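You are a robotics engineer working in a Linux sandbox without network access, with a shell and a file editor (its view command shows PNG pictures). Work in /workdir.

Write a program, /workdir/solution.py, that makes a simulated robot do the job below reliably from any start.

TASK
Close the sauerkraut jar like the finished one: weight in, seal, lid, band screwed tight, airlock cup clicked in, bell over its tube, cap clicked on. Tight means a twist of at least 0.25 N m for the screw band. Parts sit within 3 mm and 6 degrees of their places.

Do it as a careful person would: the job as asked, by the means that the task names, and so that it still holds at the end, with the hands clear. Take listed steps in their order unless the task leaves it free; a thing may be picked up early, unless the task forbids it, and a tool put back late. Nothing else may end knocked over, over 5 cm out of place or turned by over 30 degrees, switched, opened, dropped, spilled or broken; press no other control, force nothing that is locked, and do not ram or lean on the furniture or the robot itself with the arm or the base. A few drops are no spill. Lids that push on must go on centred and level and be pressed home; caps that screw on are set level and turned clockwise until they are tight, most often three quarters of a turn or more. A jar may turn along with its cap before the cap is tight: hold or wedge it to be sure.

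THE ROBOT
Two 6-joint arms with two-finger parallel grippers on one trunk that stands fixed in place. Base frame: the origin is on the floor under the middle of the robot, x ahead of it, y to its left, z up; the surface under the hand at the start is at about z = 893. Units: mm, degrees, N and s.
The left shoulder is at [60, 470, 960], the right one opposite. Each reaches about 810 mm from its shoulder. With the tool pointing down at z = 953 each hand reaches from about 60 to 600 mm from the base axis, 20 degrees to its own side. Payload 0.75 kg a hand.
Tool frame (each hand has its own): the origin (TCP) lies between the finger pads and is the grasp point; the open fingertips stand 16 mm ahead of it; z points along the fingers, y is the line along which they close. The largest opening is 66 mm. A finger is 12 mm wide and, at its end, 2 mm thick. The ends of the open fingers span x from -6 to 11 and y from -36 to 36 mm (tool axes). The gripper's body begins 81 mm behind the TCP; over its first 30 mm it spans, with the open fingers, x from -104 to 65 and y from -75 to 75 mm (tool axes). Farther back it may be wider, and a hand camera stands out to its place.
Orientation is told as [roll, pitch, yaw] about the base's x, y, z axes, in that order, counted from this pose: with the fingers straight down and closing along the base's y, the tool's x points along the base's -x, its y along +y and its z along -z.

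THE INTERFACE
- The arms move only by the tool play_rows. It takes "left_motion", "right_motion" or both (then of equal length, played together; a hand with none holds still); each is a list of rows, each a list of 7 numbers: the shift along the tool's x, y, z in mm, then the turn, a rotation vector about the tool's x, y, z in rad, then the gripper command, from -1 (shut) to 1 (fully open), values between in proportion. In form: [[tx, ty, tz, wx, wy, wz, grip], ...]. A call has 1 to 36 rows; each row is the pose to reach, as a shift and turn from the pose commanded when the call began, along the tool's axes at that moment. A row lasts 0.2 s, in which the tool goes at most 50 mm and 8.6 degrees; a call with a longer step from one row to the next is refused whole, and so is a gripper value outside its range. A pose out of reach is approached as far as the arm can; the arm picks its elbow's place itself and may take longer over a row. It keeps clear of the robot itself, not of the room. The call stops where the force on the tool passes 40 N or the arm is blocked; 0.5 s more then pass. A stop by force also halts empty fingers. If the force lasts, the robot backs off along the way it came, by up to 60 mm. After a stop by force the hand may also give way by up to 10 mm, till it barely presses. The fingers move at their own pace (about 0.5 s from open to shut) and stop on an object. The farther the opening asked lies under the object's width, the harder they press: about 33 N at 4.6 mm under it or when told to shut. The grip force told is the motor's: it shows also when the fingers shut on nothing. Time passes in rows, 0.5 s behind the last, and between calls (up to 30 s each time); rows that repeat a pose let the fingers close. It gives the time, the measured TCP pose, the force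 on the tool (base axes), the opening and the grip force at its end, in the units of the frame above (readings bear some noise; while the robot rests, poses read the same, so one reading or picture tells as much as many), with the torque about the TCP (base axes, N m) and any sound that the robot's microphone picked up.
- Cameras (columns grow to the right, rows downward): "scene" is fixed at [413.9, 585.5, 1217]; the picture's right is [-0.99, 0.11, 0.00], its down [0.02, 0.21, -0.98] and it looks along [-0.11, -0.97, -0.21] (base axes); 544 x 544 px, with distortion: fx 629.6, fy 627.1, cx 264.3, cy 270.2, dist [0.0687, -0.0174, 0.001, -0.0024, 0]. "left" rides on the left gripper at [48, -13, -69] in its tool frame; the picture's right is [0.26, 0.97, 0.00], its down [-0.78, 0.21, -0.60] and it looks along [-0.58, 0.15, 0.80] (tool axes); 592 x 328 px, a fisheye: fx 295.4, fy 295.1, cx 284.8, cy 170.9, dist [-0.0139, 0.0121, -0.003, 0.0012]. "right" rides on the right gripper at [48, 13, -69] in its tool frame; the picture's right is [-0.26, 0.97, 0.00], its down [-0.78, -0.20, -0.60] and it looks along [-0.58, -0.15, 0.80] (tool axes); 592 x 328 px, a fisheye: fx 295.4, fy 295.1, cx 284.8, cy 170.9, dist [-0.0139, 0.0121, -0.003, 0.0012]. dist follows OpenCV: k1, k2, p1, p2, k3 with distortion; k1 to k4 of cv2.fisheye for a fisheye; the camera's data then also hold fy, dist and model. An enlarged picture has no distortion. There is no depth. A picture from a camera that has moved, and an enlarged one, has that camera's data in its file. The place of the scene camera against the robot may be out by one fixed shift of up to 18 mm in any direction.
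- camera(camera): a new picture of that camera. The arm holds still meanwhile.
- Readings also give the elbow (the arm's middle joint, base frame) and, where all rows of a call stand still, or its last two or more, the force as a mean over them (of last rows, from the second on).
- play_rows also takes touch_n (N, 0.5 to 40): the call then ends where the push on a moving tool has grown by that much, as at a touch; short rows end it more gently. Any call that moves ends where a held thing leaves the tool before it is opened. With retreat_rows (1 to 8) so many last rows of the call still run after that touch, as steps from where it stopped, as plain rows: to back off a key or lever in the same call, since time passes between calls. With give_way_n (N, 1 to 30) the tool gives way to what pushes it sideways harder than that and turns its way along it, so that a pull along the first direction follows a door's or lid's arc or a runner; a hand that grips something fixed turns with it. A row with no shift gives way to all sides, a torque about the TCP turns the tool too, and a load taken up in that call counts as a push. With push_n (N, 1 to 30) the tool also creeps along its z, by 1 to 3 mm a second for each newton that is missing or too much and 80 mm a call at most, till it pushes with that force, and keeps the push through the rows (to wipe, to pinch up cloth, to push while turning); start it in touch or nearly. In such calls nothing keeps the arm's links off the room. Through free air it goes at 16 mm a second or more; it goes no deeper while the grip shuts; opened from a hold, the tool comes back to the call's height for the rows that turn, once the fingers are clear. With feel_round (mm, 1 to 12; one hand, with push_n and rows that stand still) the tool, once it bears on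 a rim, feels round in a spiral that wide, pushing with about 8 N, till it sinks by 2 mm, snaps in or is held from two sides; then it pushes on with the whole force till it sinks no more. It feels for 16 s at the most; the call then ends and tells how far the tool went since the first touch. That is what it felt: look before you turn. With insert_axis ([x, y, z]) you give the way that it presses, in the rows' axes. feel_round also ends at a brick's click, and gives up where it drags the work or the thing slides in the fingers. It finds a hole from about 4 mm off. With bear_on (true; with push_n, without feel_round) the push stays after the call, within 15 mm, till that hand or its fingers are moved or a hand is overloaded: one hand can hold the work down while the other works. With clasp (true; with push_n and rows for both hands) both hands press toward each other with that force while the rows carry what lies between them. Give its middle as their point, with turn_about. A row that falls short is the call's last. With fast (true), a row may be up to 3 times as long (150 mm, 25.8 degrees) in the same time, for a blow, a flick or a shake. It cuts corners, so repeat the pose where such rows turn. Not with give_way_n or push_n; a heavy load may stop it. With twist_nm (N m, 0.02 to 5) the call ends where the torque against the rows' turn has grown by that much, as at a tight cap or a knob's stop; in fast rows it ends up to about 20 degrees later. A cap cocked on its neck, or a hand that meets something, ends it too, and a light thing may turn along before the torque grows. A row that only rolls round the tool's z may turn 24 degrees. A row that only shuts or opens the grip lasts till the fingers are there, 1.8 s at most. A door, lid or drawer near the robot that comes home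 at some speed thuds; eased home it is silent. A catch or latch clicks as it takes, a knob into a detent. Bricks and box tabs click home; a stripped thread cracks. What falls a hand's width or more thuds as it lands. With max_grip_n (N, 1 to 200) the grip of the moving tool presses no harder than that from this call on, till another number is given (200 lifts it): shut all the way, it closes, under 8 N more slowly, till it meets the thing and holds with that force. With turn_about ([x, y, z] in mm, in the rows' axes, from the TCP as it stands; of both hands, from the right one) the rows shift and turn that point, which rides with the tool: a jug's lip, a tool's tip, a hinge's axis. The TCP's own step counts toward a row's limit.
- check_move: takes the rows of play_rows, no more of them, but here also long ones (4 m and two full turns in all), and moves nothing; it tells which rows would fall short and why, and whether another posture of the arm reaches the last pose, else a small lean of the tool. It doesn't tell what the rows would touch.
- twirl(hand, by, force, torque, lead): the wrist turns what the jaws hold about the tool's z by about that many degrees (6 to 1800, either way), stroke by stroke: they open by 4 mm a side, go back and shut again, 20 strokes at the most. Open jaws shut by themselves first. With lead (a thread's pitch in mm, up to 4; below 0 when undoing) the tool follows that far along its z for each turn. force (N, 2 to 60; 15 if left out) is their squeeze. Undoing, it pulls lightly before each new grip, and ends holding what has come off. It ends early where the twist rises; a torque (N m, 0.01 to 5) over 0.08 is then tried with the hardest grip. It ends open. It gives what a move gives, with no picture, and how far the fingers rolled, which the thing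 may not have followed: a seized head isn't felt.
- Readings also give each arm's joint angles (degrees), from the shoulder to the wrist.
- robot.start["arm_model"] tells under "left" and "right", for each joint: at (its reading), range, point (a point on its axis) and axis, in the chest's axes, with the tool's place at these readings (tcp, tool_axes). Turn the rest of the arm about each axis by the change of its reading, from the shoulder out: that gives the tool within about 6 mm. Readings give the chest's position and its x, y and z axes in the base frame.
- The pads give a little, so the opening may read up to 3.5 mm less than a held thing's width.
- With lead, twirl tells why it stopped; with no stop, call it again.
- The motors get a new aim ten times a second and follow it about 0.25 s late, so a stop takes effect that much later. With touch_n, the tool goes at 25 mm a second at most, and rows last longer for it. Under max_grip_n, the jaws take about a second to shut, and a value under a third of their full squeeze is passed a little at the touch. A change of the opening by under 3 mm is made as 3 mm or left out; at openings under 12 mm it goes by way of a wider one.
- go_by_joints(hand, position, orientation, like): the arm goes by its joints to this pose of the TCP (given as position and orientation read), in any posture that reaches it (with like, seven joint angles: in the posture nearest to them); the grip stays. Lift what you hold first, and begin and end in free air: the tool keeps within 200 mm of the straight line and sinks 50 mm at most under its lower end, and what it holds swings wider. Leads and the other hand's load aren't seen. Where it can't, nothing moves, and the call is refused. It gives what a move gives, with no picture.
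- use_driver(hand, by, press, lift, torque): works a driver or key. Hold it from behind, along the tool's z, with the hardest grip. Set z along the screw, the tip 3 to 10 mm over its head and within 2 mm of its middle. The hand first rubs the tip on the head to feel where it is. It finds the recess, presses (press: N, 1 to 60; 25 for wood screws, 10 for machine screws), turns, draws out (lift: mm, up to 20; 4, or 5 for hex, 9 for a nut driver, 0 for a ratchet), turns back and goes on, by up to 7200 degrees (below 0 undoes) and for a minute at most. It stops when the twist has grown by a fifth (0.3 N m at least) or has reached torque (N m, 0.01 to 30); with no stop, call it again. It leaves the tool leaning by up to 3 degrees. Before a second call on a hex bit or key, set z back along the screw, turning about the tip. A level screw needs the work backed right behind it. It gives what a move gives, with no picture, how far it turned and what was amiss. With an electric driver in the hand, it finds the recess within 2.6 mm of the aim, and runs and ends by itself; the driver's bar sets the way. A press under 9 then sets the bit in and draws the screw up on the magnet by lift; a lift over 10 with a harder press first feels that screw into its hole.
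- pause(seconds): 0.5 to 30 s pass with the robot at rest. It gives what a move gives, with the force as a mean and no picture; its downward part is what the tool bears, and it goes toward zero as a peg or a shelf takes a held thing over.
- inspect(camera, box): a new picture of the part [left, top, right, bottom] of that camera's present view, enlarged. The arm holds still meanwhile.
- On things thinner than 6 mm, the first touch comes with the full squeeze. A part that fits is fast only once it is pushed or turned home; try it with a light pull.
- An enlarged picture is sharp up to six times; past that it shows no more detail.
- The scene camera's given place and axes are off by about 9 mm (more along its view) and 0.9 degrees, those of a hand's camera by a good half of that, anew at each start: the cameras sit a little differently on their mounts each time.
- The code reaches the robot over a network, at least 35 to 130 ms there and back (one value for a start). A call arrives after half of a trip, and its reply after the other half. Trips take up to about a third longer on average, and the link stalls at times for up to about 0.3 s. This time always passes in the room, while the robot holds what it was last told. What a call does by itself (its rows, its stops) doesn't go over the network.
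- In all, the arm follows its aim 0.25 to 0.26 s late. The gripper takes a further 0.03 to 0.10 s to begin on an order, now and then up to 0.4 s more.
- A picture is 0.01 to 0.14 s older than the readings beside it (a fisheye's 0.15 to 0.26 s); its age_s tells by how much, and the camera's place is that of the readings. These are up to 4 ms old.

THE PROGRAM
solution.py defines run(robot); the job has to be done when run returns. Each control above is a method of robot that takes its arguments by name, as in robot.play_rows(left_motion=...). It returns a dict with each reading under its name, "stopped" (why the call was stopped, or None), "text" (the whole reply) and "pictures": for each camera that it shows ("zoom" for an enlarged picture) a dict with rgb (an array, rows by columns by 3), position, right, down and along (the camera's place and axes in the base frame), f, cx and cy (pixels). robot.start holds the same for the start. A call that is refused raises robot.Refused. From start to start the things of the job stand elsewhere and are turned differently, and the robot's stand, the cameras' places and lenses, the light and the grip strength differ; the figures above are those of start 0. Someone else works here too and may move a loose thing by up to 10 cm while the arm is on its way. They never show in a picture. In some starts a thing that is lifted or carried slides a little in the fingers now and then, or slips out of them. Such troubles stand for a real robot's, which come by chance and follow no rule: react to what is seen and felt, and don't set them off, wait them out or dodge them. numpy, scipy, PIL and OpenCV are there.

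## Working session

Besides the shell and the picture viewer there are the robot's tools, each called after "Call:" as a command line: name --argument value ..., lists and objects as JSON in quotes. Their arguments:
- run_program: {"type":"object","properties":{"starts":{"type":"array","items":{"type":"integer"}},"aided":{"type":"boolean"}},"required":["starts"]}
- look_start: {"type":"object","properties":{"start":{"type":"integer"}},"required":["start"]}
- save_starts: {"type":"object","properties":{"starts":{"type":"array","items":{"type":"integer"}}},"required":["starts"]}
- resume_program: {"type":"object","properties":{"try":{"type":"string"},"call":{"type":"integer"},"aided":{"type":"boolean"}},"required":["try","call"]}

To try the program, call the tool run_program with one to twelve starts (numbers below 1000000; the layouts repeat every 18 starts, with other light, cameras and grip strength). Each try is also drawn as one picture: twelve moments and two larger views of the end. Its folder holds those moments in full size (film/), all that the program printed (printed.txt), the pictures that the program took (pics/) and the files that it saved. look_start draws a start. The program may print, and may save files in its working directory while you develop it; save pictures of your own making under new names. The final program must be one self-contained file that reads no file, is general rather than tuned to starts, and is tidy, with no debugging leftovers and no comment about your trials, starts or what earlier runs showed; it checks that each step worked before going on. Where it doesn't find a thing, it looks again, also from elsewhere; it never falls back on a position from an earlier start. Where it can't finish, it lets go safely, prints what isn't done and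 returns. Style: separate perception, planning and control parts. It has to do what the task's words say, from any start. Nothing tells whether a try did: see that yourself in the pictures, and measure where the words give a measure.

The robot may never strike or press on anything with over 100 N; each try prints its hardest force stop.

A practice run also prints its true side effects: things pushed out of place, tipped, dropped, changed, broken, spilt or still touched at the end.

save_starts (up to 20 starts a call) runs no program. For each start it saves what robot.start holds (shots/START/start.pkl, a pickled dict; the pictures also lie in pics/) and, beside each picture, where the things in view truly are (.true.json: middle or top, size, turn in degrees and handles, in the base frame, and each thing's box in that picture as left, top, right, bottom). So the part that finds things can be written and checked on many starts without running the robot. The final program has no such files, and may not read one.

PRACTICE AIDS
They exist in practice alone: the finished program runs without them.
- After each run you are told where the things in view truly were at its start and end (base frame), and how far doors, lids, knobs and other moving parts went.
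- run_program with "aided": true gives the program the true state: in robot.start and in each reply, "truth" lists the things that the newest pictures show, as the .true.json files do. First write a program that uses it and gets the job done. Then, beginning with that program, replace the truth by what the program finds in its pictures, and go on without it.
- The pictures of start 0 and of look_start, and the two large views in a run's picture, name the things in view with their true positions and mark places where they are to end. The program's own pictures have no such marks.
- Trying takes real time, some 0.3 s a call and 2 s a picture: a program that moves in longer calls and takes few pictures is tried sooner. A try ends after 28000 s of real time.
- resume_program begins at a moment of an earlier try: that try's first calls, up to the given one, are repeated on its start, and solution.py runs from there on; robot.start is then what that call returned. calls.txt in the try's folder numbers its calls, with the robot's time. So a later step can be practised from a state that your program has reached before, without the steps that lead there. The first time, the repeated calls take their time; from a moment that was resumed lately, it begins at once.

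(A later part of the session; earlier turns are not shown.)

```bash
    """The pose from which the tool comes to a grasp, with the part in view."""
    return pose @ Pose(share * STAND_OFF)


def load_pose(load, axes, foot):
    """The tool's pose, with axes near these, that has a load upright with its foot at a point."""
    axes = shortest_turn(axes @ load.axis, UP) @ axes
    return Pose(foot - axes @ load.base, axes)


def plan_settings(space, kinematics, load, axes, opening):
    """(cost, axes) for the headings in which a load, held with these tool axes, can be set on the jar."""
    jar, found = space.bodies["jar"], []
    axes = load_pose(load, axes, jar.base).R
    outward = heading_of(jar.base - kinematics.shoulder) - heading_of(axes[:, 2] - 0.01 * axes[:, 0])
    for swing in range(-75, 76, 15):
        pose = load_pose(load, spin(UP, outward + swing) @ axes, jar.point(jar.height - 12))
        cost = posture_cost(space, kinematics, [pose, pose.shifted(40 * UP)], opening, ("jar",), load)
        found.append((cost + 0.05 * abs(swing), pose.R))
    return cheapest(found)


def release_height(jar, load, axes, opening, rest):
    """The lowest height of a load's foot at which the opened fingers are still clear of the jar."""
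    fingers, height = np.concatenate(both_fingers(FINGER_POINTS, opening)), jar.height + 2
    while height > rest + 1 and jar.distance(load_pose(load, axes, jar.point(height - 0.5)).apply(fingers)).min() > 1.5:
        height -= 0.5
    return height


class Grasp:
    """A way to take a part, kept in the part's resting frame."""

    def __init__(self, arm, hold, body, pose):
        self.arm, self.hold, self.relative = arm, hold, resting_frame(body).inverse() @ pose

    def pose(self, body):
        return resting_frame(body) @ self.relative


def grasp_cost(space, kinematics, pose, hold, name):
    poses = [pose, stand_off(pose), stand_off(pose, CLOSE_OFF), pose.shifted(20 * UP)]
    openings = [hold.opening, FULL_OPENING, max(hold.opening, CLOSE_OPENING), hold.width]
    return posture_cost(space, kinematics, poses, openings, (name,))


def plan_grasps(space, arms, name, for_jar):
    """(cost, grasp) for the ways to take a part, either to set it on the jar or just to shift it."""
    body, found = space.bodies[name], []
    holds = [(LYING_HOLDS if body.lies() else STANDING_HOLDS)[name]] + ([] if for_jar else SHIFTING_HOLDS.get(name, []))
    for arm, hold in itertools.product(arms, holds):
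        kinematics = arm.kinematics
        for group in grasp_groups(body, hold, heading_of(body.base - kinematics.shoulder)):
            for cost, pose in cheapest((cost + grasp_cost(space, kinematics, pose, hold, name), pose) for cost, pose in group)[:1]:
                onward = plan_settings(space, kinematics, body.carried(pose.inverse()), pose.R, hold.opening) if for_jar else [(0,)]
                if onward:
                    found.append((cost + onward[0][0], Grasp(arm, hold, body, pose)))
    return cheapest(found)


def spread_out(spots, costs, count, apart):
    """The indices of the cheapest spots that lie some way apart."""
    taken = []
    for k in np.argsort(costs):
        if len(taken) < count and all(np.linalg.norm(spots[k] - spots[other]) > apart for other in taken):
            taken.append(k)
    return taken


def plan_landings(space, name, grasp):
    """(cost, body, pose) for handy places on the table where a part taken with this grasp can be put down."""
    body, kinematics, found = space.bodies[name], grasp.arm.kinematics, []
    spots, room = space.spots(footprint(body) + 16, (name,))
    costs = (0.3 * np.maximum(75 - room, 0) + 0.01 * np.linalg.norm(spots - body.base, axis=1)
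             + 0.08 * np.abs(np.linalg.norm((spots - kinematics.shoulder)[:, :2], axis=1) - 450))
    for k in spread_out(spots, costs, 10, 35):
        outward = heading_of(spots[k] - kinematics.shoulder) - heading_of(body.base - kinematics.shoulder)
        options = []
        for swing in range(-180, 180, 30):
            move = Pose().turned(spin(UP, outward + swing), body.middle()).shifted((spots[k] - body.middle()) * (1, 1, 0))
            there, pose = body.carried(move), move @ grasp.pose(body)
            cost = costs[k] + grasp_cost(space, kinematics, pose, grasp.hold, name) + 0.01 * abs(swing)
            if body.lies():
                cost += 0.08 * angle_between(there.axis, (kinematics.shoulder - spots[k]) * (1, 1, 0))
            options.append((cost, there, pose))
        found += cheapest(options)[:1 + body.lies()]
    return cheapest(found)


def plan_stagings(space, arms, name):
    """(cost, grasp, pose) for shifting a part to a place from which it can be taken to the jar."""
    found = []
    for taking, grasp in plan_grasps(space, arms, name, False)[:4]:
        for landing, there, pose in plan_landings(space, name, grasp)[:4]:
            with space.supposing(**{name: there}):
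                onward = plan_grasps(space, arms, name, True)
            if onward:
                found.append((taking + 0.3 * landing + onward[0][0], grasp, pose))
                if onward[0][0] < 14:
                    return cheapest(found)
    return cheapest(found)


# ---------------------------------------------------------------- screwing and pressing

NECK_HEIGHT = 98.0
NECK_HOLD = Hold(54.0, 200, [NECK_HEIGHT], ())
TURNING_HEIGHT = 20.0
ROLL_LIMIT = 160.0
CARRY_HEIGHTS = (14.0, 55.0)
# The space that the turning hand sweeps over the jar: radius, from height, to height.
SWEEP = ((46, 150, 199), (82, 199, 228), (121, 228, 400))


def turning_pose(kinematics, jar, foot):
    """The tool upright over the jar, rolled back for a stroke, to hold the band with its foot at this height."""
    return Pose(jar.point(foot + TURNING_HEIGHT), tool_axes(heading_of(jar.base - kinematics.shoulder), 0, -ROLL_LIMIT))


def holding_pose(jar, axes):
    return Pose(jar.point(NECK_HEIGHT) - axes @ PAD, axes)


def cylinder(base, radius, low, high, axis=UP):
    return Body([Shape([(0, low), (radius, low), (radius, high), (0, high)], "glass")], base, axis)


def carry_poses(start, goal, height):
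    return [start.shifted(height * UP), goal.shifted(height * UP)]


def plan_holding(space, holder, jar, there):
    """(cost, axes, axes there, carrying height) for taking the jar by its neck and holding it at a place."""
    kinematics, found = holder.kinematics, []
    sweep = {"sweep %d" % k: cylinder(there.base, *size) for k, size in enumerate(SWEEP)}
    for (lean, roll), swing in itertools.product(((90, 0), (84, 0), (72, 180)), range(-45, 46, 15)):
        start, goal = (holding_pose(body, tool_axes(heading_of(body.base - kinematics.shoulder) + swing, lean, roll))
                       for body in (jar, there))
        cost = 0.05 * abs(swing) + roll / 18 + posture_cost(space, kinematics, [start, stand_off(start)], FULL_OPENING, ("jar",))
        with space.supposing(jar=there, **sweep):
            cost += posture_cost(space, kinematics, [goal, stand_off(goal)], FULL_OPENING, ("jar",))
        if np.isfinite(cost) and there is jar:
            found.append((cost, start.R, goal.R, 0.0))
        elif np.isfinite(cost):
            for height in CARRY_HEIGHTS:
                first, last = carry_poses(start, goal, height)
                way = [first.toward(last, share) for share in np.linspace(0, 1, 9)]
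                with space.supposing(jar=cylinder(-UP, 1, 0, 1)):
                    carrying = posture_cost(space, kinematics, way, NECK_HOLD.width, ("jar",), jar.carried(start.inverse()))
                found.append((cost + carrying + 0.2 * height, start.R, goal.R, height))
    return cheapest(found)


def plan_screwing(space, arms):
    """(cost, turner, holder, place, plan of the hold) for screwing the band on, with the jar where it is or near by.

    The turning hand has to stand upright over the jar, which it can do only near its own shoulder."""
    jar, found = space.bodies["jar"], []
    spots, room = space.spots(jar.radius + 10, ("jar",))
    spots, room = np.r_[[jar.base], spots], np.r_[100, room]
    for turner, holder in (arms, arms[::-1]):
        hovers = (turning_pose(turner.kinematics, Body(jar.shapes, spot), RESTS["band"] + 35) for spot in spots)
        ease, moved = np.array([turner.kinematics.ease(pose) for pose in hovers]), np.linalg.norm(spots - jar.base, axis=1)
        costs = 8 * (moved > 0) + 0.08 * moved + 0.3 * np.maximum(65 - room, 0) + np.where(ease < 2, np.inf, np.maximum(9 - ease, 0))
        for k in spread_out(spots, costs, 6, 22):
            if np.isfinite(costs[k]):
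                there = Body(jar.shapes, spots[k]) if k else jar
                found += [(costs[k] + cost, turner, holder, there, hold) for cost, *hold in plan_holding(space, holder, jar, there)[:1]]
    return cheapest(found)


def pressing_pose(axes, point):
    return Pose(point - axes @ lowest_tip(axes), axes)


def plan_pressing(space, arms):
    """(cost, arm, axes) for pressing down on the middle of the jar's top with the shut fingertips."""
    jar, found = space.bodies["jar"], []
    for arm, lean in itertools.product(arms, range(12, 37, 3)):
        axes = tool_axes(heading_of(jar.base - arm.kinematics.shoulder), lean)
        poses = [pressing_pose(axes, jar.point(jar.height + gap)) for gap in (-15, 22)]
        found.append((lean + posture_cost(space, arm.kinematics, poses, FULL_OPENING, ("jar",)), arm, axes))
    return cheapest(found)
E
sed -i 's/^import functools/import contextlib\nimport functools/' src/a_geometry.py
python3 - <<'E'
def sub(s,a,b,n=1):
    assert s.count(a)>=1,a
    return s.replace(a,b)
s=open('/workdir/src/e_control.py').read()
s=sub(s,"self.opening, self.load, self.adrift, self.clicks = FULL_OPENING, None, False, 0","self.opening, self.load, self.adrift, self.snaps = FULL_OPENING, None, False, 0")
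s=sub(s,'''            self.clicks += "click" in self.reply["text"]
''','''            self.snaps += any(line.startswith("heard") and ("snap" in line or "click" in line)
                              for line in self.reply["text"].splitlines())
''')
s=sub(s,"return self.camera.view(picture, self.width)","return self.camera.view(picture, self.width, self.load)")
s=sub(s,"self.width, WideView)","self.width, self.load, WideView)")
s=sub(s,'''    def grip(self, opening, **options):''','''    def roll(self, degrees, step, lead=0.0, **options):
        """Turn the tool about itself, clockwise as seen from behind, and follow a thread with this lead (mm)."""
        turns = np.linspace(0, degrees, int(np.ceil(abs(degrees) / step)) + 1)[1:]
        return self.send([self.command @ Pose((0, 0, lead * by / 360), spin(UP, by)) for by in turns], **options)

    def grip(self, opening, **options):''')
s=sub(s,'''    def look_round(self):''','''    def look_at(self, body, margin):
        return self.look(body.middle() + (body.hull() - body.middle()) * (1.1 + margin / body.radius))

    def look_round(self):''')
open('/workdir/src/e_control.py','w').write(s)
E
cat > src/f_task.py <<'E'


# ================================================================ the job

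class Trouble(Exception):
    """A step did not go as planned."""


def trace(*words):
    pass


def show(view, fit, others, label):
    pass


def milestone(job, label):
    pass


class Hands:
    """The two arms at work on the scene: finding, taking and moving things."""
    TABLE = 893.0

    def __init__(self, robot):
        self.arms = [Arm(robot, hand) for hand in ("left", "right")]
        self.scene = Scene([arm.camera for arm in self.arms], self.TABLE)
        self.space, self.bodies = Space(self.scene), self.scene.bodies
        self.last_seen = {}

    # ------------------------------------------------------------ getting about

    def check_move(self, arm, stopped):
        """Deal with a move that ended early."""
        if stopped and arm.load:
            arm.grip(arm.opening)
            if arm.width < 0.5 * arm.grasp.hold.width:
                self.lose(arm.held, arm.load.carried(arm.pose))
                arm.load = None
                arm.grip(FULL_OPENING, max_grip_n=200)
                raise Trouble("the %s slipped out of the fingers" % arm.held)
        if stopped:
            raise Trouble("the %s arm was %s" % (arm.hand, stopped))

    def travel(self, arm, goal):
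        route = plan_route(self.space, arm.kinematics, arm.angles, arm.kinematics.solve(goal)[0], arm.width, arm.load)
        if route is None:
            raise Trouble("there is no free way for the %s arm" % arm.hand)
        self.check_move(arm, arm.follow(route))

    def slide(self, arm, *goals, speed):
        self.check_move(arm, arm.slide(*goals, speed=speed))

    def park(self, arm):
        home = Pose(arm.kinematics.shoulder + (170, -70 * arm.side, 200), tool_axes(-20 * arm.side, 0))
        if arm.pose.gap(home)[0] > 30:
            self.travel(arm, home)

    def take_over(self, arm):
        """Clear the other arm out of this one's way."""
        for other in self.arms:
            if other is not arm:
                self.park(other)

    # ------------------------------------------------------------ finding things

    def survey(self):
        """Find all things, get to know the arms' errors on them, and map the rest of the table."""
        views = [view for arm in self.arms for view in self.tour(arm, measuring=True)]
        views = [view.camera.locate(view) for view in views]
        for name in PATCHES:
            if name not in self.bodies and not self.examine(name, views) and name in (*SEATS, "jar"):
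                self.search(name)
        self.space.set_map(map_table(views, Space.CELLS, Space.HEIGHTS, self.scene.table, list(self.bodies.values())))

    def tour(self, arm, measuring=False):
        """Wide views of the table from above."""
        self.take_over(arm)
        views = []
        for pose in survey_poses(arm):
            self.travel(arm, pose)
            views.append(arm.look_round())
            if measuring:
                self.calibrate_mount(arm, views[-1])
                for name in PATCHES:
                    if name != "cup":
                        self.sight(arm, name, [view.camera.locate(view) for view in views])
        return views

    def calibrate_mount(self, arm, view):
        """Find where the camera sits from the fingertips, if they stand out against what is behind them."""
        behind = view.read(view.likeness("table"), view.tool.apply([[(3, y, 26) for y in range(-20, 21, 5)]]))
        if arm.camera.mount_support < 0.8 and behind.mean() > 0.5:
            shots = []
            for opening in (18.0, 42.0, FULL_OPENING):
                arm.grip(opening)
                tips = np.concatenate(both_fingers(box_points((-16, 16), (0, 14), (8, 16)), opening))
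                shots.append((arm.look(arm.pose.apply(tips)), arm.width))
            mount, support = fit_mount(shots, arm.camera.nominal)
            trace("mount", arm.hand, mount.p - arm.camera.nominal.p, support)
            if support > max(0.45, arm.camera.mount_support):
                arm.camera.fitted, arm.camera.mount_support = mount, support

    def sight(self, arm, name, views):
        """Measure a standing thing that the last of these wide views shows."""
        scene, leeway = self.scene, self.scene.leeway(arm.camera)
        guesses = [self.bodies[name]] if name in self.bodies else [
            Body(SHAPES[name], (*place[:2], scene.table)) for place in scene.candidates(views, name, Space.CELLS)[:2]]
        for guess in guesses:
            if scene.in_sight(views[-1], name, guess) and (name not in ("stand", "finished jar") or name not in self.bodies):
                view = arm.look_at(guess, leeway)
                fit = scene.measure(view, name, guess, leeway + 5)
                trace("sight", arm.hand, name, fit.base, fit.support, fit.score, fit.seen, scene.on_table(view, fit))
                if scene.on_table(view, fit):
                    scene.record(name, view, fit)
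                    return

    def examine(self, name, views):
        """Look closely at the places where these wide views suggest a thing; True once it is found."""
        for place in self.scene.candidates(views, name, Space.CELLS)[:4]:
            for arm, pose in plan_overlooks(self.space, self.arms, place)[:2]:
                self.take_over(arm)
                self.travel(arm, pose)
                view = arm.look_at(Body(self.scene.shapes[name], (*place[:2], self.scene.table)), 35)
                fit = self.scene.identify(view, name, place)
                trace("examine", arm.hand, name, place, fit.base, fit.axis, fit.support, fit.score, fit.seen)
                if self.scene.on_table(view, fit):
                    self.scene.record(name, view, fit)
                    return True
        return False

    def lose(self, name, body):
        self.scene.forget(name)
        self.last_seen[name] = body.middle()

    def search(self, name):
        """Make sure that a thing's place is known: look round where it was last, then over the whole table."""
        if name in self.bodies:
            return
        if name in self.last_seen:
            views = []
            for arm, pose in plan_overlooks(self.space, self.arms, np.r_[self.last_seen[name][:2], self.scene.table + 20])[:2]:
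                self.take_over(arm)
                self.travel(arm, pose)
                views.append(arm.look_round())
            if self.examine(name, views):
                return
        if not self.examine(name, [view for arm in self.arms for view in self.tour(arm)]):
            raise Trouble("the %s is nowhere to be seen" % name)

    def aim(self, arm, name, spread=3.0):
        """Where a thing lies as this arm sees it now."""
        known = self.bodies[name]
        guess = known.upper_part()
        for margin in (spread, 30):
            view = arm.look_at(guess, margin)
            fit = self.scene.measure(view, name, guess, margin)
            trace("aim", name, fit.pivot() - guess.pivot(), "tilt", angle_between(fit.axis, guess.axis),
                  "sup", fit.support, fit.score, fit.seen, np.sqrt(np.diag(fit.cov)[:3]))
            if fit.good(0.45 if margin < 30 else 0.55) and abs(fit.pivot()[2] - guess.pivot()[2]) < 8:
                self.scene.record(name, view, fit)
                if np.linalg.norm(self.bodies[name].pivot() - known.pivot()) > 15:
                    raise Trouble("the %s has been moved" % name)
                return self.scene.local(name, view, fit)
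        if presence(view, guess, self.scene.hiders(view, name, guess)) < 0.5:
            self.lose(name, known)
            raise Trouble("the %s is not where it was" % name)
        return known

    def check_load(self, arm):
        """Measure how the part sits in the fingers; returns it as it stands in the room."""
        view = arm.look_at(arm.load.carried(arm.pose), 6)
        guess, others = arm.load.carried(view.tool), [view.fingers]
        doubt = Doubt((3, 0.7, 3), (2, 6, 2), view.tool.R)
        fit = best_fit(view, guess, doubt, others, thorough=arm.held == "cup")
        if not fit.good():
            doubt = Doubt((8, 1, 8), (3, 15, 3), view.tool.R)
            turned = (guess.carried(Pose().turned(spin(view.tool.R[:, 1], by), view.tool.apply(PAD))) for by in (0, -15, 15))
            fit = max((best_fit(view, guess, doubt, others, acquire(view, start, others, 12)[1]) for start in turned),
                      key=lambda entry: entry.score)
        show(view, fit, others, "held " + arm.held)
        trace("load", arm.held, view.tool.R.T @ (fit.middle() - guess.middle()), "turned", angle_between(fit.axis, guess.axis),
              "sup", fit.support, fit.score, fit.seen, np.sqrt(np.diag(fit.cov)[:3]), np.degrees(np.sqrt(np.diag(fit.cov)[3:])), "w", arm.width)
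        if fit.good():
            arm.load = fit.carried(view.tool.inverse())
        self.check_move(arm, arm.width < 0.5 * arm.grasp.hold.width and "empty")
        return arm.load.carried(arm.pose)

    # ------------------------------------------------------------ taking and putting down

    def pick(self, name, grasp):
        arm, hold = grasp.arm, grasp.hold
        self.take_over(arm)
        arm.grip(FULL_OPENING, max_grip_n=200)
        self.travel(arm, stand_off(grasp.pose(self.bodies[name])))
        body = self.aim(arm, name, 8)
        arm.opening = max(hold.opening, CLOSE_OPENING)
        self.slide(arm, stand_off(grasp.pose(body), CLOSE_OFF), speed=12)
        body = self.aim(arm, name)
        pose = grasp.pose(body)
        arm.grip(hold.opening)
        arm.settle(stand_off(pose, CLOSE_OFF), tolerance=1.0)
        self.slide(arm, pose, speed=5)
        miss = arm.settle(pose)
        arm.grip(0, max_grip_n=hold.squeeze)
        trace("grip", miss, arm.width, arm.reading("finger_force"))
        if miss > 4 or not hold.width - 5.5 < arm.width < hold.width + 3:
            self.let_go(arm, hold.opening)
            raise Trouble("the fingers did not get hold of the %s" % name)
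        arm.load, arm.held, arm.grasp, arm.origin = body.carried(arm.pose.inverse()), name, grasp, arm.pose
        self.scene.forget(name)
        self.slide(arm, arm.pose.shifted(20 * UP), speed=8)
        self.check_load(arm)

    def let_go(self, arm, opening):
        """Open the fingers a little, draw back, and open them fully."""
        pose, arm.load = arm.pose, None
        arm.grip(min(opening, FULL_OPENING), max_grip_n=200)
        self.slide(arm, stand_off(pose), speed=8)
        arm.grip(FULL_OPENING)

    def put_down(self, arm, pose):
        """Lay the load on the table, with the tool near this pose."""
        def laid():
            held = arm.load.carried(pose)
            level_pose = pose.turned(shortest_turn(held.axis, held.axis * (1, 1, 0) if held.lies() else UP), held.middle())
            return level_pose.shifted((self.scene.table + 0.5 - arm.load.carried(level_pose).hull(24)[:, 2].min()) * UP)

        self.travel(arm, laid().shifted(20 * UP))
        self.check_load(arm)
        self.slide(arm, laid(), speed=5)
        arm.settle(laid(), arm.load.middle(), tolerance=1.0)
        self.bodies[arm.held] = arm.load.carried(laid())
        self.let_go(arm, arm.grasp.hold.opening)


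class Job(Hands):
    """The steps of closing the jar."""
    TRIES = 7
    TIGHT, PITCH = 0.35, 3.5
    RELEASE = 8.0

    def steps(self):
        return [("survey of the table", self.survey), ("weight in", lambda: self.put_on("weight")),
                ("seal on", lambda: self.put_on("seal")), ("lid on", lambda: self.put_on("lid")),
                ("band on", lambda: self.put_on("band")), ("band screwed tight", self.screw_band),
                ("cup in", lambda: self.put_on("cup")), ("cup clicked in", lambda: self.press_home("cup", 48)),
                ("bell over the tube", lambda: self.put_on("bell")), ("cap on", lambda: self.put_on("cap")),
                ("cap clicked on", lambda: self.press_home("cap", 12))]

    def run(self, first=0):
        """Do the steps in turn; returns the names of those that are not done."""
        steps = self.steps()
        for k, (title, step) in list(enumerate(steps))[first:]:
            if not self.persist(title, step):
                return [title for title, _ in steps[k:]]
            milestone(self, k + 1)
        return []

    def persist(self, title, step):
        for _ in range(self.TRIES):
            try:
                step()
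                return True
            except Trouble as trouble:
                print("%s: %s" % (title, trouble))
                trace("TROUBLE", title, trouble)
        return False

    def clear_away(self):
        """Put down whatever is held and take both hands out of the way."""
        for arm in sorted(self.arms, key=lambda arm: arm.load is None):
            if arm.load:
                self.persist("putting down", lambda: arm.load and self.put_down(arm, arm.origin))
            self.persist("parking", lambda: self.park(arm))

    # ------------------------------------------------------------ setting parts on

    def put_on(self, name):
        self.search("jar")
        arm = next((arm for arm in self.arms if arm.load), None) or self.fetch(name)
        jar = self.set_on(arm, name)
        self.check_seat(arm, name, jar)
        self.scene.add_to_jar(name, RESTS[name])

    def fetch(self, name):
        """Get a part into a hand that can set it on the jar; an awkwardly placed one is shifted first."""
        self.search(name)
        grasps = plan_grasps(self.space, self.arms, name, True)
        if not grasps or grasps[0][0] > 32:
            for cost, grasp, pose in plan_stagings(self.space, self.arms, name)[:1]:
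                trace("staging", name, cost, grasps[:1] and grasps[0][0], grasp.arm.hand, angle_between(pose.R[:, 2], -UP), pose.p)
                if not grasps or cost + 6 < grasps[0][0]:
                    self.pick(name, grasp)
                    self.put_down(grasp.arm, pose)
                    self.aim(grasp.arm, name, 8)
                    grasps = plan_grasps(self.space, self.arms, name, True)
        if not grasps:
            raise Trouble("there is no way to take the %s" % name)
        cost, grasp = grasps[0]
        trace("grasp", name, cost, grasp.arm.hand, angle_between(grasp.relative.R[:, 2], -UP))
        self.pick(name, grasp)
        return grasp.arm

    def set_on(self, arm, name):
        """Lower the held part onto the jar and let it go there; returns the jar as the arm saw it last."""
        settings = plan_settings(self.space, arm.kinematics, arm.load, arm.pose.R, arm.width)
        if not settings:
            self.put_down(arm, arm.origin)
            raise Trouble("the %s can't be brought to the jar in this grip" % name)
        axes, jar = settings[0][1], self.bodies["jar"]
        self.take_over(arm)
        self.travel(arm, load_pose(arm.load, axes, jar.point(jar.height + 28)))
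        for spread, gap in ((8, 12), (3, 4)):
            self.check_load(arm)
            jar = self.aim(arm, "jar", spread)
            self.slide(arm, load_pose(arm.load, axes, jar.point(jar.height + gap)), speed=6)
        self.check_load(arm)
        arm.settle(load_pose(arm.load, axes, jar.point(jar.height + 4)), arm.load.base, tolerance=0.5)
        height = release_height(jar, arm.load, axes, arm.width + self.RELEASE, RESTS[name])
        goal = load_pose(arm.load, axes, jar.point(height))
        self.slide(arm, goal, speed=3)
        arm.settle(goal, arm.load.base, tolerance=0.8 if name == "bell" else 1.5, tries=3)
        offset = self.check_load(arm).base - jar.point(height)
        trace("lowered", name, height, offset)
        if offset[2] > 3.5:
            self.slide(arm, load_pose(arm.load, axes, jar.point(jar.height + 28)), speed=6)
            raise Trouble("the %s caught on the rim" % name)
        self.let_go(arm, arm.width + self.RELEASE)
        return jar

    def check_seat(self, arm, name, jar):
        """See that a part lies in its place on the jar."""
        guess = Body(SHAPES[name], jar.point(RESTS[name]))
        view = arm.look_at(guess, 8)
        fit = self.scene.measure(view, name, guess, 3)
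        if not fit.good():
            fit = self.scene.measure(view, name, guess, 15)
        offset = fit.base - guess.base
        trace("seat", name, offset, angle_between(fit.axis, UP), fit.support, fit.score, fit.seen)

    # ------------------------------------------------------------ screwing

    def screw_band(self):
        """One hand holds the jar by its neck while the other turns the band."""
        self.search("jar")
        plans = plan_screwing(self.space, self.arms)
        if not plans:
            raise Trouble("there is no place to screw the band on")
        cost, turner, holder, there, (axes, axes_there, height) = plans[0]
        trace("screwing", cost, turner.hand, there.base - self.bodies["jar"].base, angle_between(axes[:, 2], -UP), height)
        self.take_over(holder)
        self.travel(holder, stand_off(holding_pose(self.bodies["jar"], axes)))
        jar = self.aim(holder, "jar", 8)
        try:
            self.take_neck(holder, holding_pose(jar, axes))
            if height:
                self.carry_jar(holder, jar, holding_pose(there, axes_there), height)
            tool = holder.pose
            with self.space.supposing(holder=cylinder(tool.p, 110, 90, 300, -tool.R[:, 2])):
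                self.travel(turner, turning_pose(turner.kinematics, self.bodies["jar"], RESTS["band"] + 35))
            self.turn_band(turner)
        finally:
            self.let_go(holder, FULL_OPENING)
        self.scene.add_to_jar("band", SEATS["band"])

    def take_neck(self, arm, pose):
        self.slide(arm, pose, speed=8)
        arm.settle(pose, PAD, tolerance=1.0)
        arm.grip(0, max_grip_n=NECK_HOLD.squeeze)
        trace("neck", arm.width, arm.reading("finger_force"))
        if abs(arm.width - NECK_HOLD.width + 1) > 3.5:
            raise Trouble("the fingers did not get hold of the jar")

    def carry_jar(self, arm, jar, goal, height):
        """Carry the held jar low over the table, let it stand by itself, and take it again."""
        start = arm.pose
        carried = jar.carried(start.inverse())
        self.lose("jar", jar)
        first, last = carry_poses(start, goal, height)
        self.slide(arm, first, speed=6)
        arm.settle(first, PAD, tolerance=2.0)
        self.slide(arm, last, speed=12)
        self.slide(arm, goal, speed=4)
        arm.settle(goal, PAD, tolerance=1.0)
        self.bodies["jar"] = Body(jar.shapes, (*carried.carried(arm.pose).base[:2], self.scene.table))
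        arm.grip(FULL_OPENING)
        self.take_neck(arm, holding_pose(self.bodies["jar"], goal.R))

    def turn_band(self, arm):
        """From above the band: take it and turn it, stroke by stroke, till it is tight."""
        jar = self.aim(arm, "jar", 10)
        self.slide(arm, turning_pose(arm.kinematics, jar, RESTS["band"] + 22), speed=8)
        jar = self.aim(arm, "jar")
        pose, axis = turning_pose(arm.kinematics, jar, RESTS["band"]), np.array([0, 0, 16.0])
        arm.settle(pose.shifted(20 * UP), axis, tolerance=0.5)
        try:
            self.slide(arm, pose, speed=5)
            if arm.settle(pose, axis) > 4:
                raise Trouble("the fingers did not get down round the band")
            self.tighten(arm)
        finally:
            arm.grip(FULL_OPENING, max_grip_n=200)
            arm.slide(arm.pose.shifted(35 * UP), speed=8)
            self.park(arm)

    def tighten(self, arm):
        """Turn till the twist holds against a second, slow try."""
        turned, stroke, resisted = 0.0, 0.0, False
        arm.grip(0, max_grip_n=30)
        while turned < 1100:
            if stroke > 2 * ROLL_LIMIT - 24:
                arm.grip(FULL_OPENING, max_grip_n=200)
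                arm.roll(-stroke, 20)
                arm.grip(0, max_grip_n=30)
                stroke = 0.0
            if abs(arm.width - STANDING_HOLDS["band"].width + 1.5) > 3:
                raise Trouble("the fingers did not get hold of the band")
            before = arm.angles[5]
            stopped = arm.roll(*((24, 2) if resisted else (min(2 * ROLL_LIMIT - stroke, 160), 6)), self.PITCH, twist_nm=self.TIGHT)
            gained = (before - arm.angles[5]) * arm.side
            turned, stroke = turned + gained, stroke + gained
            trace("turned", turned, gained, stopped, arm.width, arm.reading("wrist_torque"), arm.pose.p)
            if stopped and resisted and gained < 10:
                return
            resisted = bool(stopped)
        raise Trouble("the band does not get tight")

    # ------------------------------------------------------------ pressing

    def press_home(self, name, height):
        """Press on a part's middle, this far above its foot, harder and harder till it snaps home."""
        self.search("jar")
        plans = plan_pressing(self.space, self.arms)
        if not plans:
            raise Trouble("there is no way to press on the %s" % name)
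        (_, arm, axes), jar = plans[0], self.bodies["jar"]
        tip, snaps = lowest_tip(axes), arm.snaps
        self.take_over(arm)
        self.travel(arm, pressing_pose(axes, jar.point(jar.height + 22)))
        jar = self.aim(arm, "jar", 8)
        over = pressing_pose(axes, jar.point(jar.height + 4))
        self.slide(arm, over, speed=8)
        jar = self.aim(arm, "jar")
        over, touch = (pressing_pose(axes, jar.point(z)) for z in (jar.height + 4, RESTS[name] + height))
        arm.grip(0, max_grip_n=200)
        arm.settle(over, tip, tolerance=0.5)
        self.slide(arm, touch, speed=3)
        arm.settle(touch, tip, tolerance=1.0, tries=2)
        rest, stopped = arm.command, None
        for force in range(4, 45, 4):
            stopped = arm.bear(rest, -force * UP, tip)
            drift = arm.pose.apply(tip) - touch.apply(tip)
            trace("press", name, force, drift, arm.reading("contact_force"), stopped, arm.snaps - snaps)
            if stopped or arm.snaps > snaps or np.hypot(*drift[:2]) > 8:
                break
        if not stopped:
            arm.bear(rest, 0 * UP, tip)
        self.slide(arm, over.shifted(18 * UP), speed=6)
        arm.grip(FULL_OPENING)
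        if arm.snaps == snaps:
            raise Trouble("the %s did not click" % name)
        self.scene.add_to_jar(name, SEATS[name])


def run(robot):
    job = Job(robot)
    undone = job.run()
    job.clear_away()
    print("Not done: " + ", ".join(undone) if undone else "The jar is closed.")
E
python3 build.py; python3 - <<'E'
import re
s=open('/workdir/lib/truth.py').read()
a=s.index("def true_heights"); 
s=s[:a]+'''def true_filled(T):
    st=T['airlock stand']; R=spin(UP,st['yaw']-180); c=np.array([*st['centre'][:2],893.]); g=Space.CELLS
    P=np.stack(np.broadcast_arrays(g[...,:1],g[...,1:],893+Space.HEIGHTS),-1)
    r=np.linalg.norm(g-(c+R@(102,-269,0))[:2],axis=2)
    return (Space.HEIGHTS<np.where(r<62,150-r*.7,0)[...,None])|Blocks(Pose(c+R@(-62,-340,0),R@spin(UP,90)),WAFFLE_IRON).contains(P)
def true_job(s):
    class Rb: start=pickle.load(open(f'/workdir/shots/{s%18}/start.pkl','rb'))
    J=Job(Rb); T=layout(s); J.bodies.update({NAMES[n]:true_body(t) for n,t in T.items() if n in NAMES}); J.space.set_map(true_filled(T)); return J
'''
open('/workdir/lib/truth.py','w').write(s)
E
cat > t_plan.py <<'E'
import sys,time; sys.path.insert(0,'lib')
from truth import *
def d(c,g,b):
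    p=g.pose(b); return '%s%.0f/l%.0f%s'%(g.arm.hand[0].upper(),c,angle_between(p.R[:,2],-UP),'' if p.R[2,0]<.01 else 'f')
for s in map(int,sys.argv[1:]):
    J=true_job(s); sp=J.space; out=[]; t=time.time()
    for n in SEATS:
        b=J.bodies[n]; G=plan_grasps(sp,J.arms,n,True); o=n+':'+(d(*G[0],b) if G else '-')
        if not G or G[0][0]>32:
            Q=plan_stagings(sp,J.arms,n); o+='[%s]'%(d(*Q[0][:2],b)+' w%.0f'%Q[0][1].hold.width if Q else 'NONE')
        out.append(o); J.scene.add_to_jar(n,RESTS[n])
        if n=='band':
            P=plan_screwing(sp,J.arms)
            if P: c,tu,ho,there,(a,a2,h)=P[0]; out.append('SCREW:%s%.0f mv%.0f l%.0f h%.0f'%(tu.hand[0].upper(),c,np.linalg.norm(there.base-J.bodies['jar'].base),angle_between(a[:,2],-UP),h)); J.bodies['jar']=there
            else: out.append('SCREW:NONE')
        if n=='cup': P=plan_pressing(sp,J.arms); out.append('press l%.0f'%angle_between(P[0][2][:,2],-UP) if P else 'press NONE')
    print(s,*out,'%.0fs'%(time.time()-t),flush=True)
E
export OMP_NUM_THREADS=1 OPENBLAS_NUM_THREADS=1; (python3 t_plan.py 0 1 2 3 4 5 6 7 8 > /tmp/a.txt 2>&1 &  python3 t_plan.py 9 10 11 12 13 14 15 16 17 > /tmp/b.txt 2>&1; wait); cat /tmp/a.txt /tmp/b.txt
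```

```text
0 weight:R5/l18 seal:R4/l18 lid:R8/l18 band:R10/l24 SCREW:R48 mv128 l90 h14 cup:-[R34/l29f w34] press l12 bell:R21/l48 cap:R10/l30 12s
1 weight:L9/l30 seal:R7/l24 lid:R9/l30 band:L9/l30 SCREW:L33 mv82 l90 h14 cup:L11/l29f press l15 bell:R15/l48 cap:R12/l42 14s
2 weight:L6/l18 seal:L8/l30 lid:-[R72/l60 w22] band:L6/l18 SCREW:L37 mv43 l90 h14 cup:L2/l24 press l15 bell:L11/l30 cap:L20/l42 12s
3 weight:L3/l12 seal:L2/l6 lid:L6/l24 band:L5/l18 SCREW:L19 mv0 l90 h0 cup:-[L12/l25 w10] press l18 bell:L14/l42 cap:L16/l42 13s
4 weight:L5/l12 seal:L3/l12 lid:L9/l30 band:L5/l18 SCREW:L32 mv40 l90 h14 cup:-[L51/l39 w34] press l15 bell:L8/l24 cap:R41/l48[R19/l24 w40] 13s
5 weight:R9/l36 seal:L9/l30 lid:L10/l36 band:L11/l36 SCREW:L35 mv105 l90 h14 cup:-[L18/l39 w10] press l15 bell:R18/l48 cap:R14/l48 13s
6 weight:R6/l18 seal:R8/l18 lid:R4/l18 band:-[NONE] SCREW:R33 mv47 l90 h14 cup:R20/l24 press l15 bell:R10/l24 cap:R10/l24 8s
7 weight:L10/l30 seal:L4/l18 lid:L4/l18 band:L7/l24 SCREW:L37 mv46 l90 h14 cup:L23/l25 press l15 bell:L7/l24 cap:L8/l18 11s
8 weight:L4/l18 seal:L14/l42 lid:L5/l18 band:L6/l18 SCREW:L35 mv52 l90 h14 cup:L28/l24 press l15 bell:L7/l24 cap:L13/l42 9s
9 weight:L5/l18 seal:L10/l30 lid:L5/l18 band:L7/l24 SCREW:L36 mv57 l90 h14 cup:L20/l24 press l15 bell:L6/l24 cap:L26/l48 11s
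10 weight:L4/l18 seal:R10/l30 lid:L12/l36 band:R9/l30 SCREW:L32 mv42 l90 h14 cup:L4/l14 press l15 bell:L10/l30 cap:L11/l24 10s
11 weight:L4/l18 seal:L4/l12 lid:L4/l18 band:L4/l18 SCREW:L31 mv35 l90 h14 cup:-[L43/l20f w10] press l15 bell:L9/l30 cap:L21/l48 15s
12 weight:L9/l30 seal:L8/l30 lid:R11/l36 band:L10/l30 SCREW:L34 mv95 l90 h14 cup:L7/l37 press l15 bell:L16/l48 cap:R14/l48 14s
13 weight:L18/l30 seal:L11/l30 lid:L4/l12 band:L5/l18 SCREW:L23 mv0 l90 h0 cup:L7/l29f press l18 bell:L6/l24 cap:L44/l48[R21/l30 w40] 12s
14 weight:L6/l12 seal:L3/l12 lid:L16/l36 band:L4/l18 SCREW:L29 mv27 l90 h14 cup:R32/l39[L20/l39f w10] press l15 bell:L6/l24 cap:L19/l42 15s
15 weight:R16/l30 seal:R5/l18 lid:R7/l24 band:R7/l24 SCREW:L59 mv241 l90 h55 cup:R4/l14 press l15 bell:R11/l36 cap:R11/l36 12s
16 weight:L10/l30 seal:L8/l30 lid:R17/l36 band:L11/l36 SCREW:R36 mv113 l90 h14 cup:L3/l36f press l15 bell:R17/l48 cap:R10/l18 11s
17 weight:R12/l36 seal:L6/l24 lid:R11/l36 band:L20/l48 SCREW:R36 mv121 l90 h14 cup:L3/l12f press l18 bell:-[R69/l60 w21] cap:L16/l48 12s
```

```bash
cd /workdir; ls; wc -l src/*.py lib/*.py; cat build.py
```

```text
build.py
dimfit.py
dims.json
err.pkl
fits.pkl
g.py
lib
mont.py
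pics
runs
shots
solution.py
src
src_ctx3
start0
t.py
t_blob.py
t_cup.py
t_dim.py
t_find.py
t_map.py
t_plan.py
tab.py
timing.py
v
   304 src/a_geometry.py
    85 src/b_models.py
   596 src/c_perception.py
   432 src/d_planning.py
   171 src/e_control.py
   470 src/f_task.py
    19 lib/campose.py
   250 lib/core.py
    29 lib/data.py
    40 lib/dev.py
    55 lib/dev2.py
    67 lib/exp.py
  2058 lib/prog.py
    16 lib/rec.py
    33 lib/shapes.py
    11 lib/surv.py
    26 lib/truth.py
   193 lib/vis.py
  4855 total
import glob,sys
s=''.join(open(f).read() for f in sorted(glob.glob('/workdir/src/*.py')))
open('/workdir/lib/prog.py','w').write(s)
if len(sys.argv)>1: open('/workdir/solution.py','w').write(s)
```

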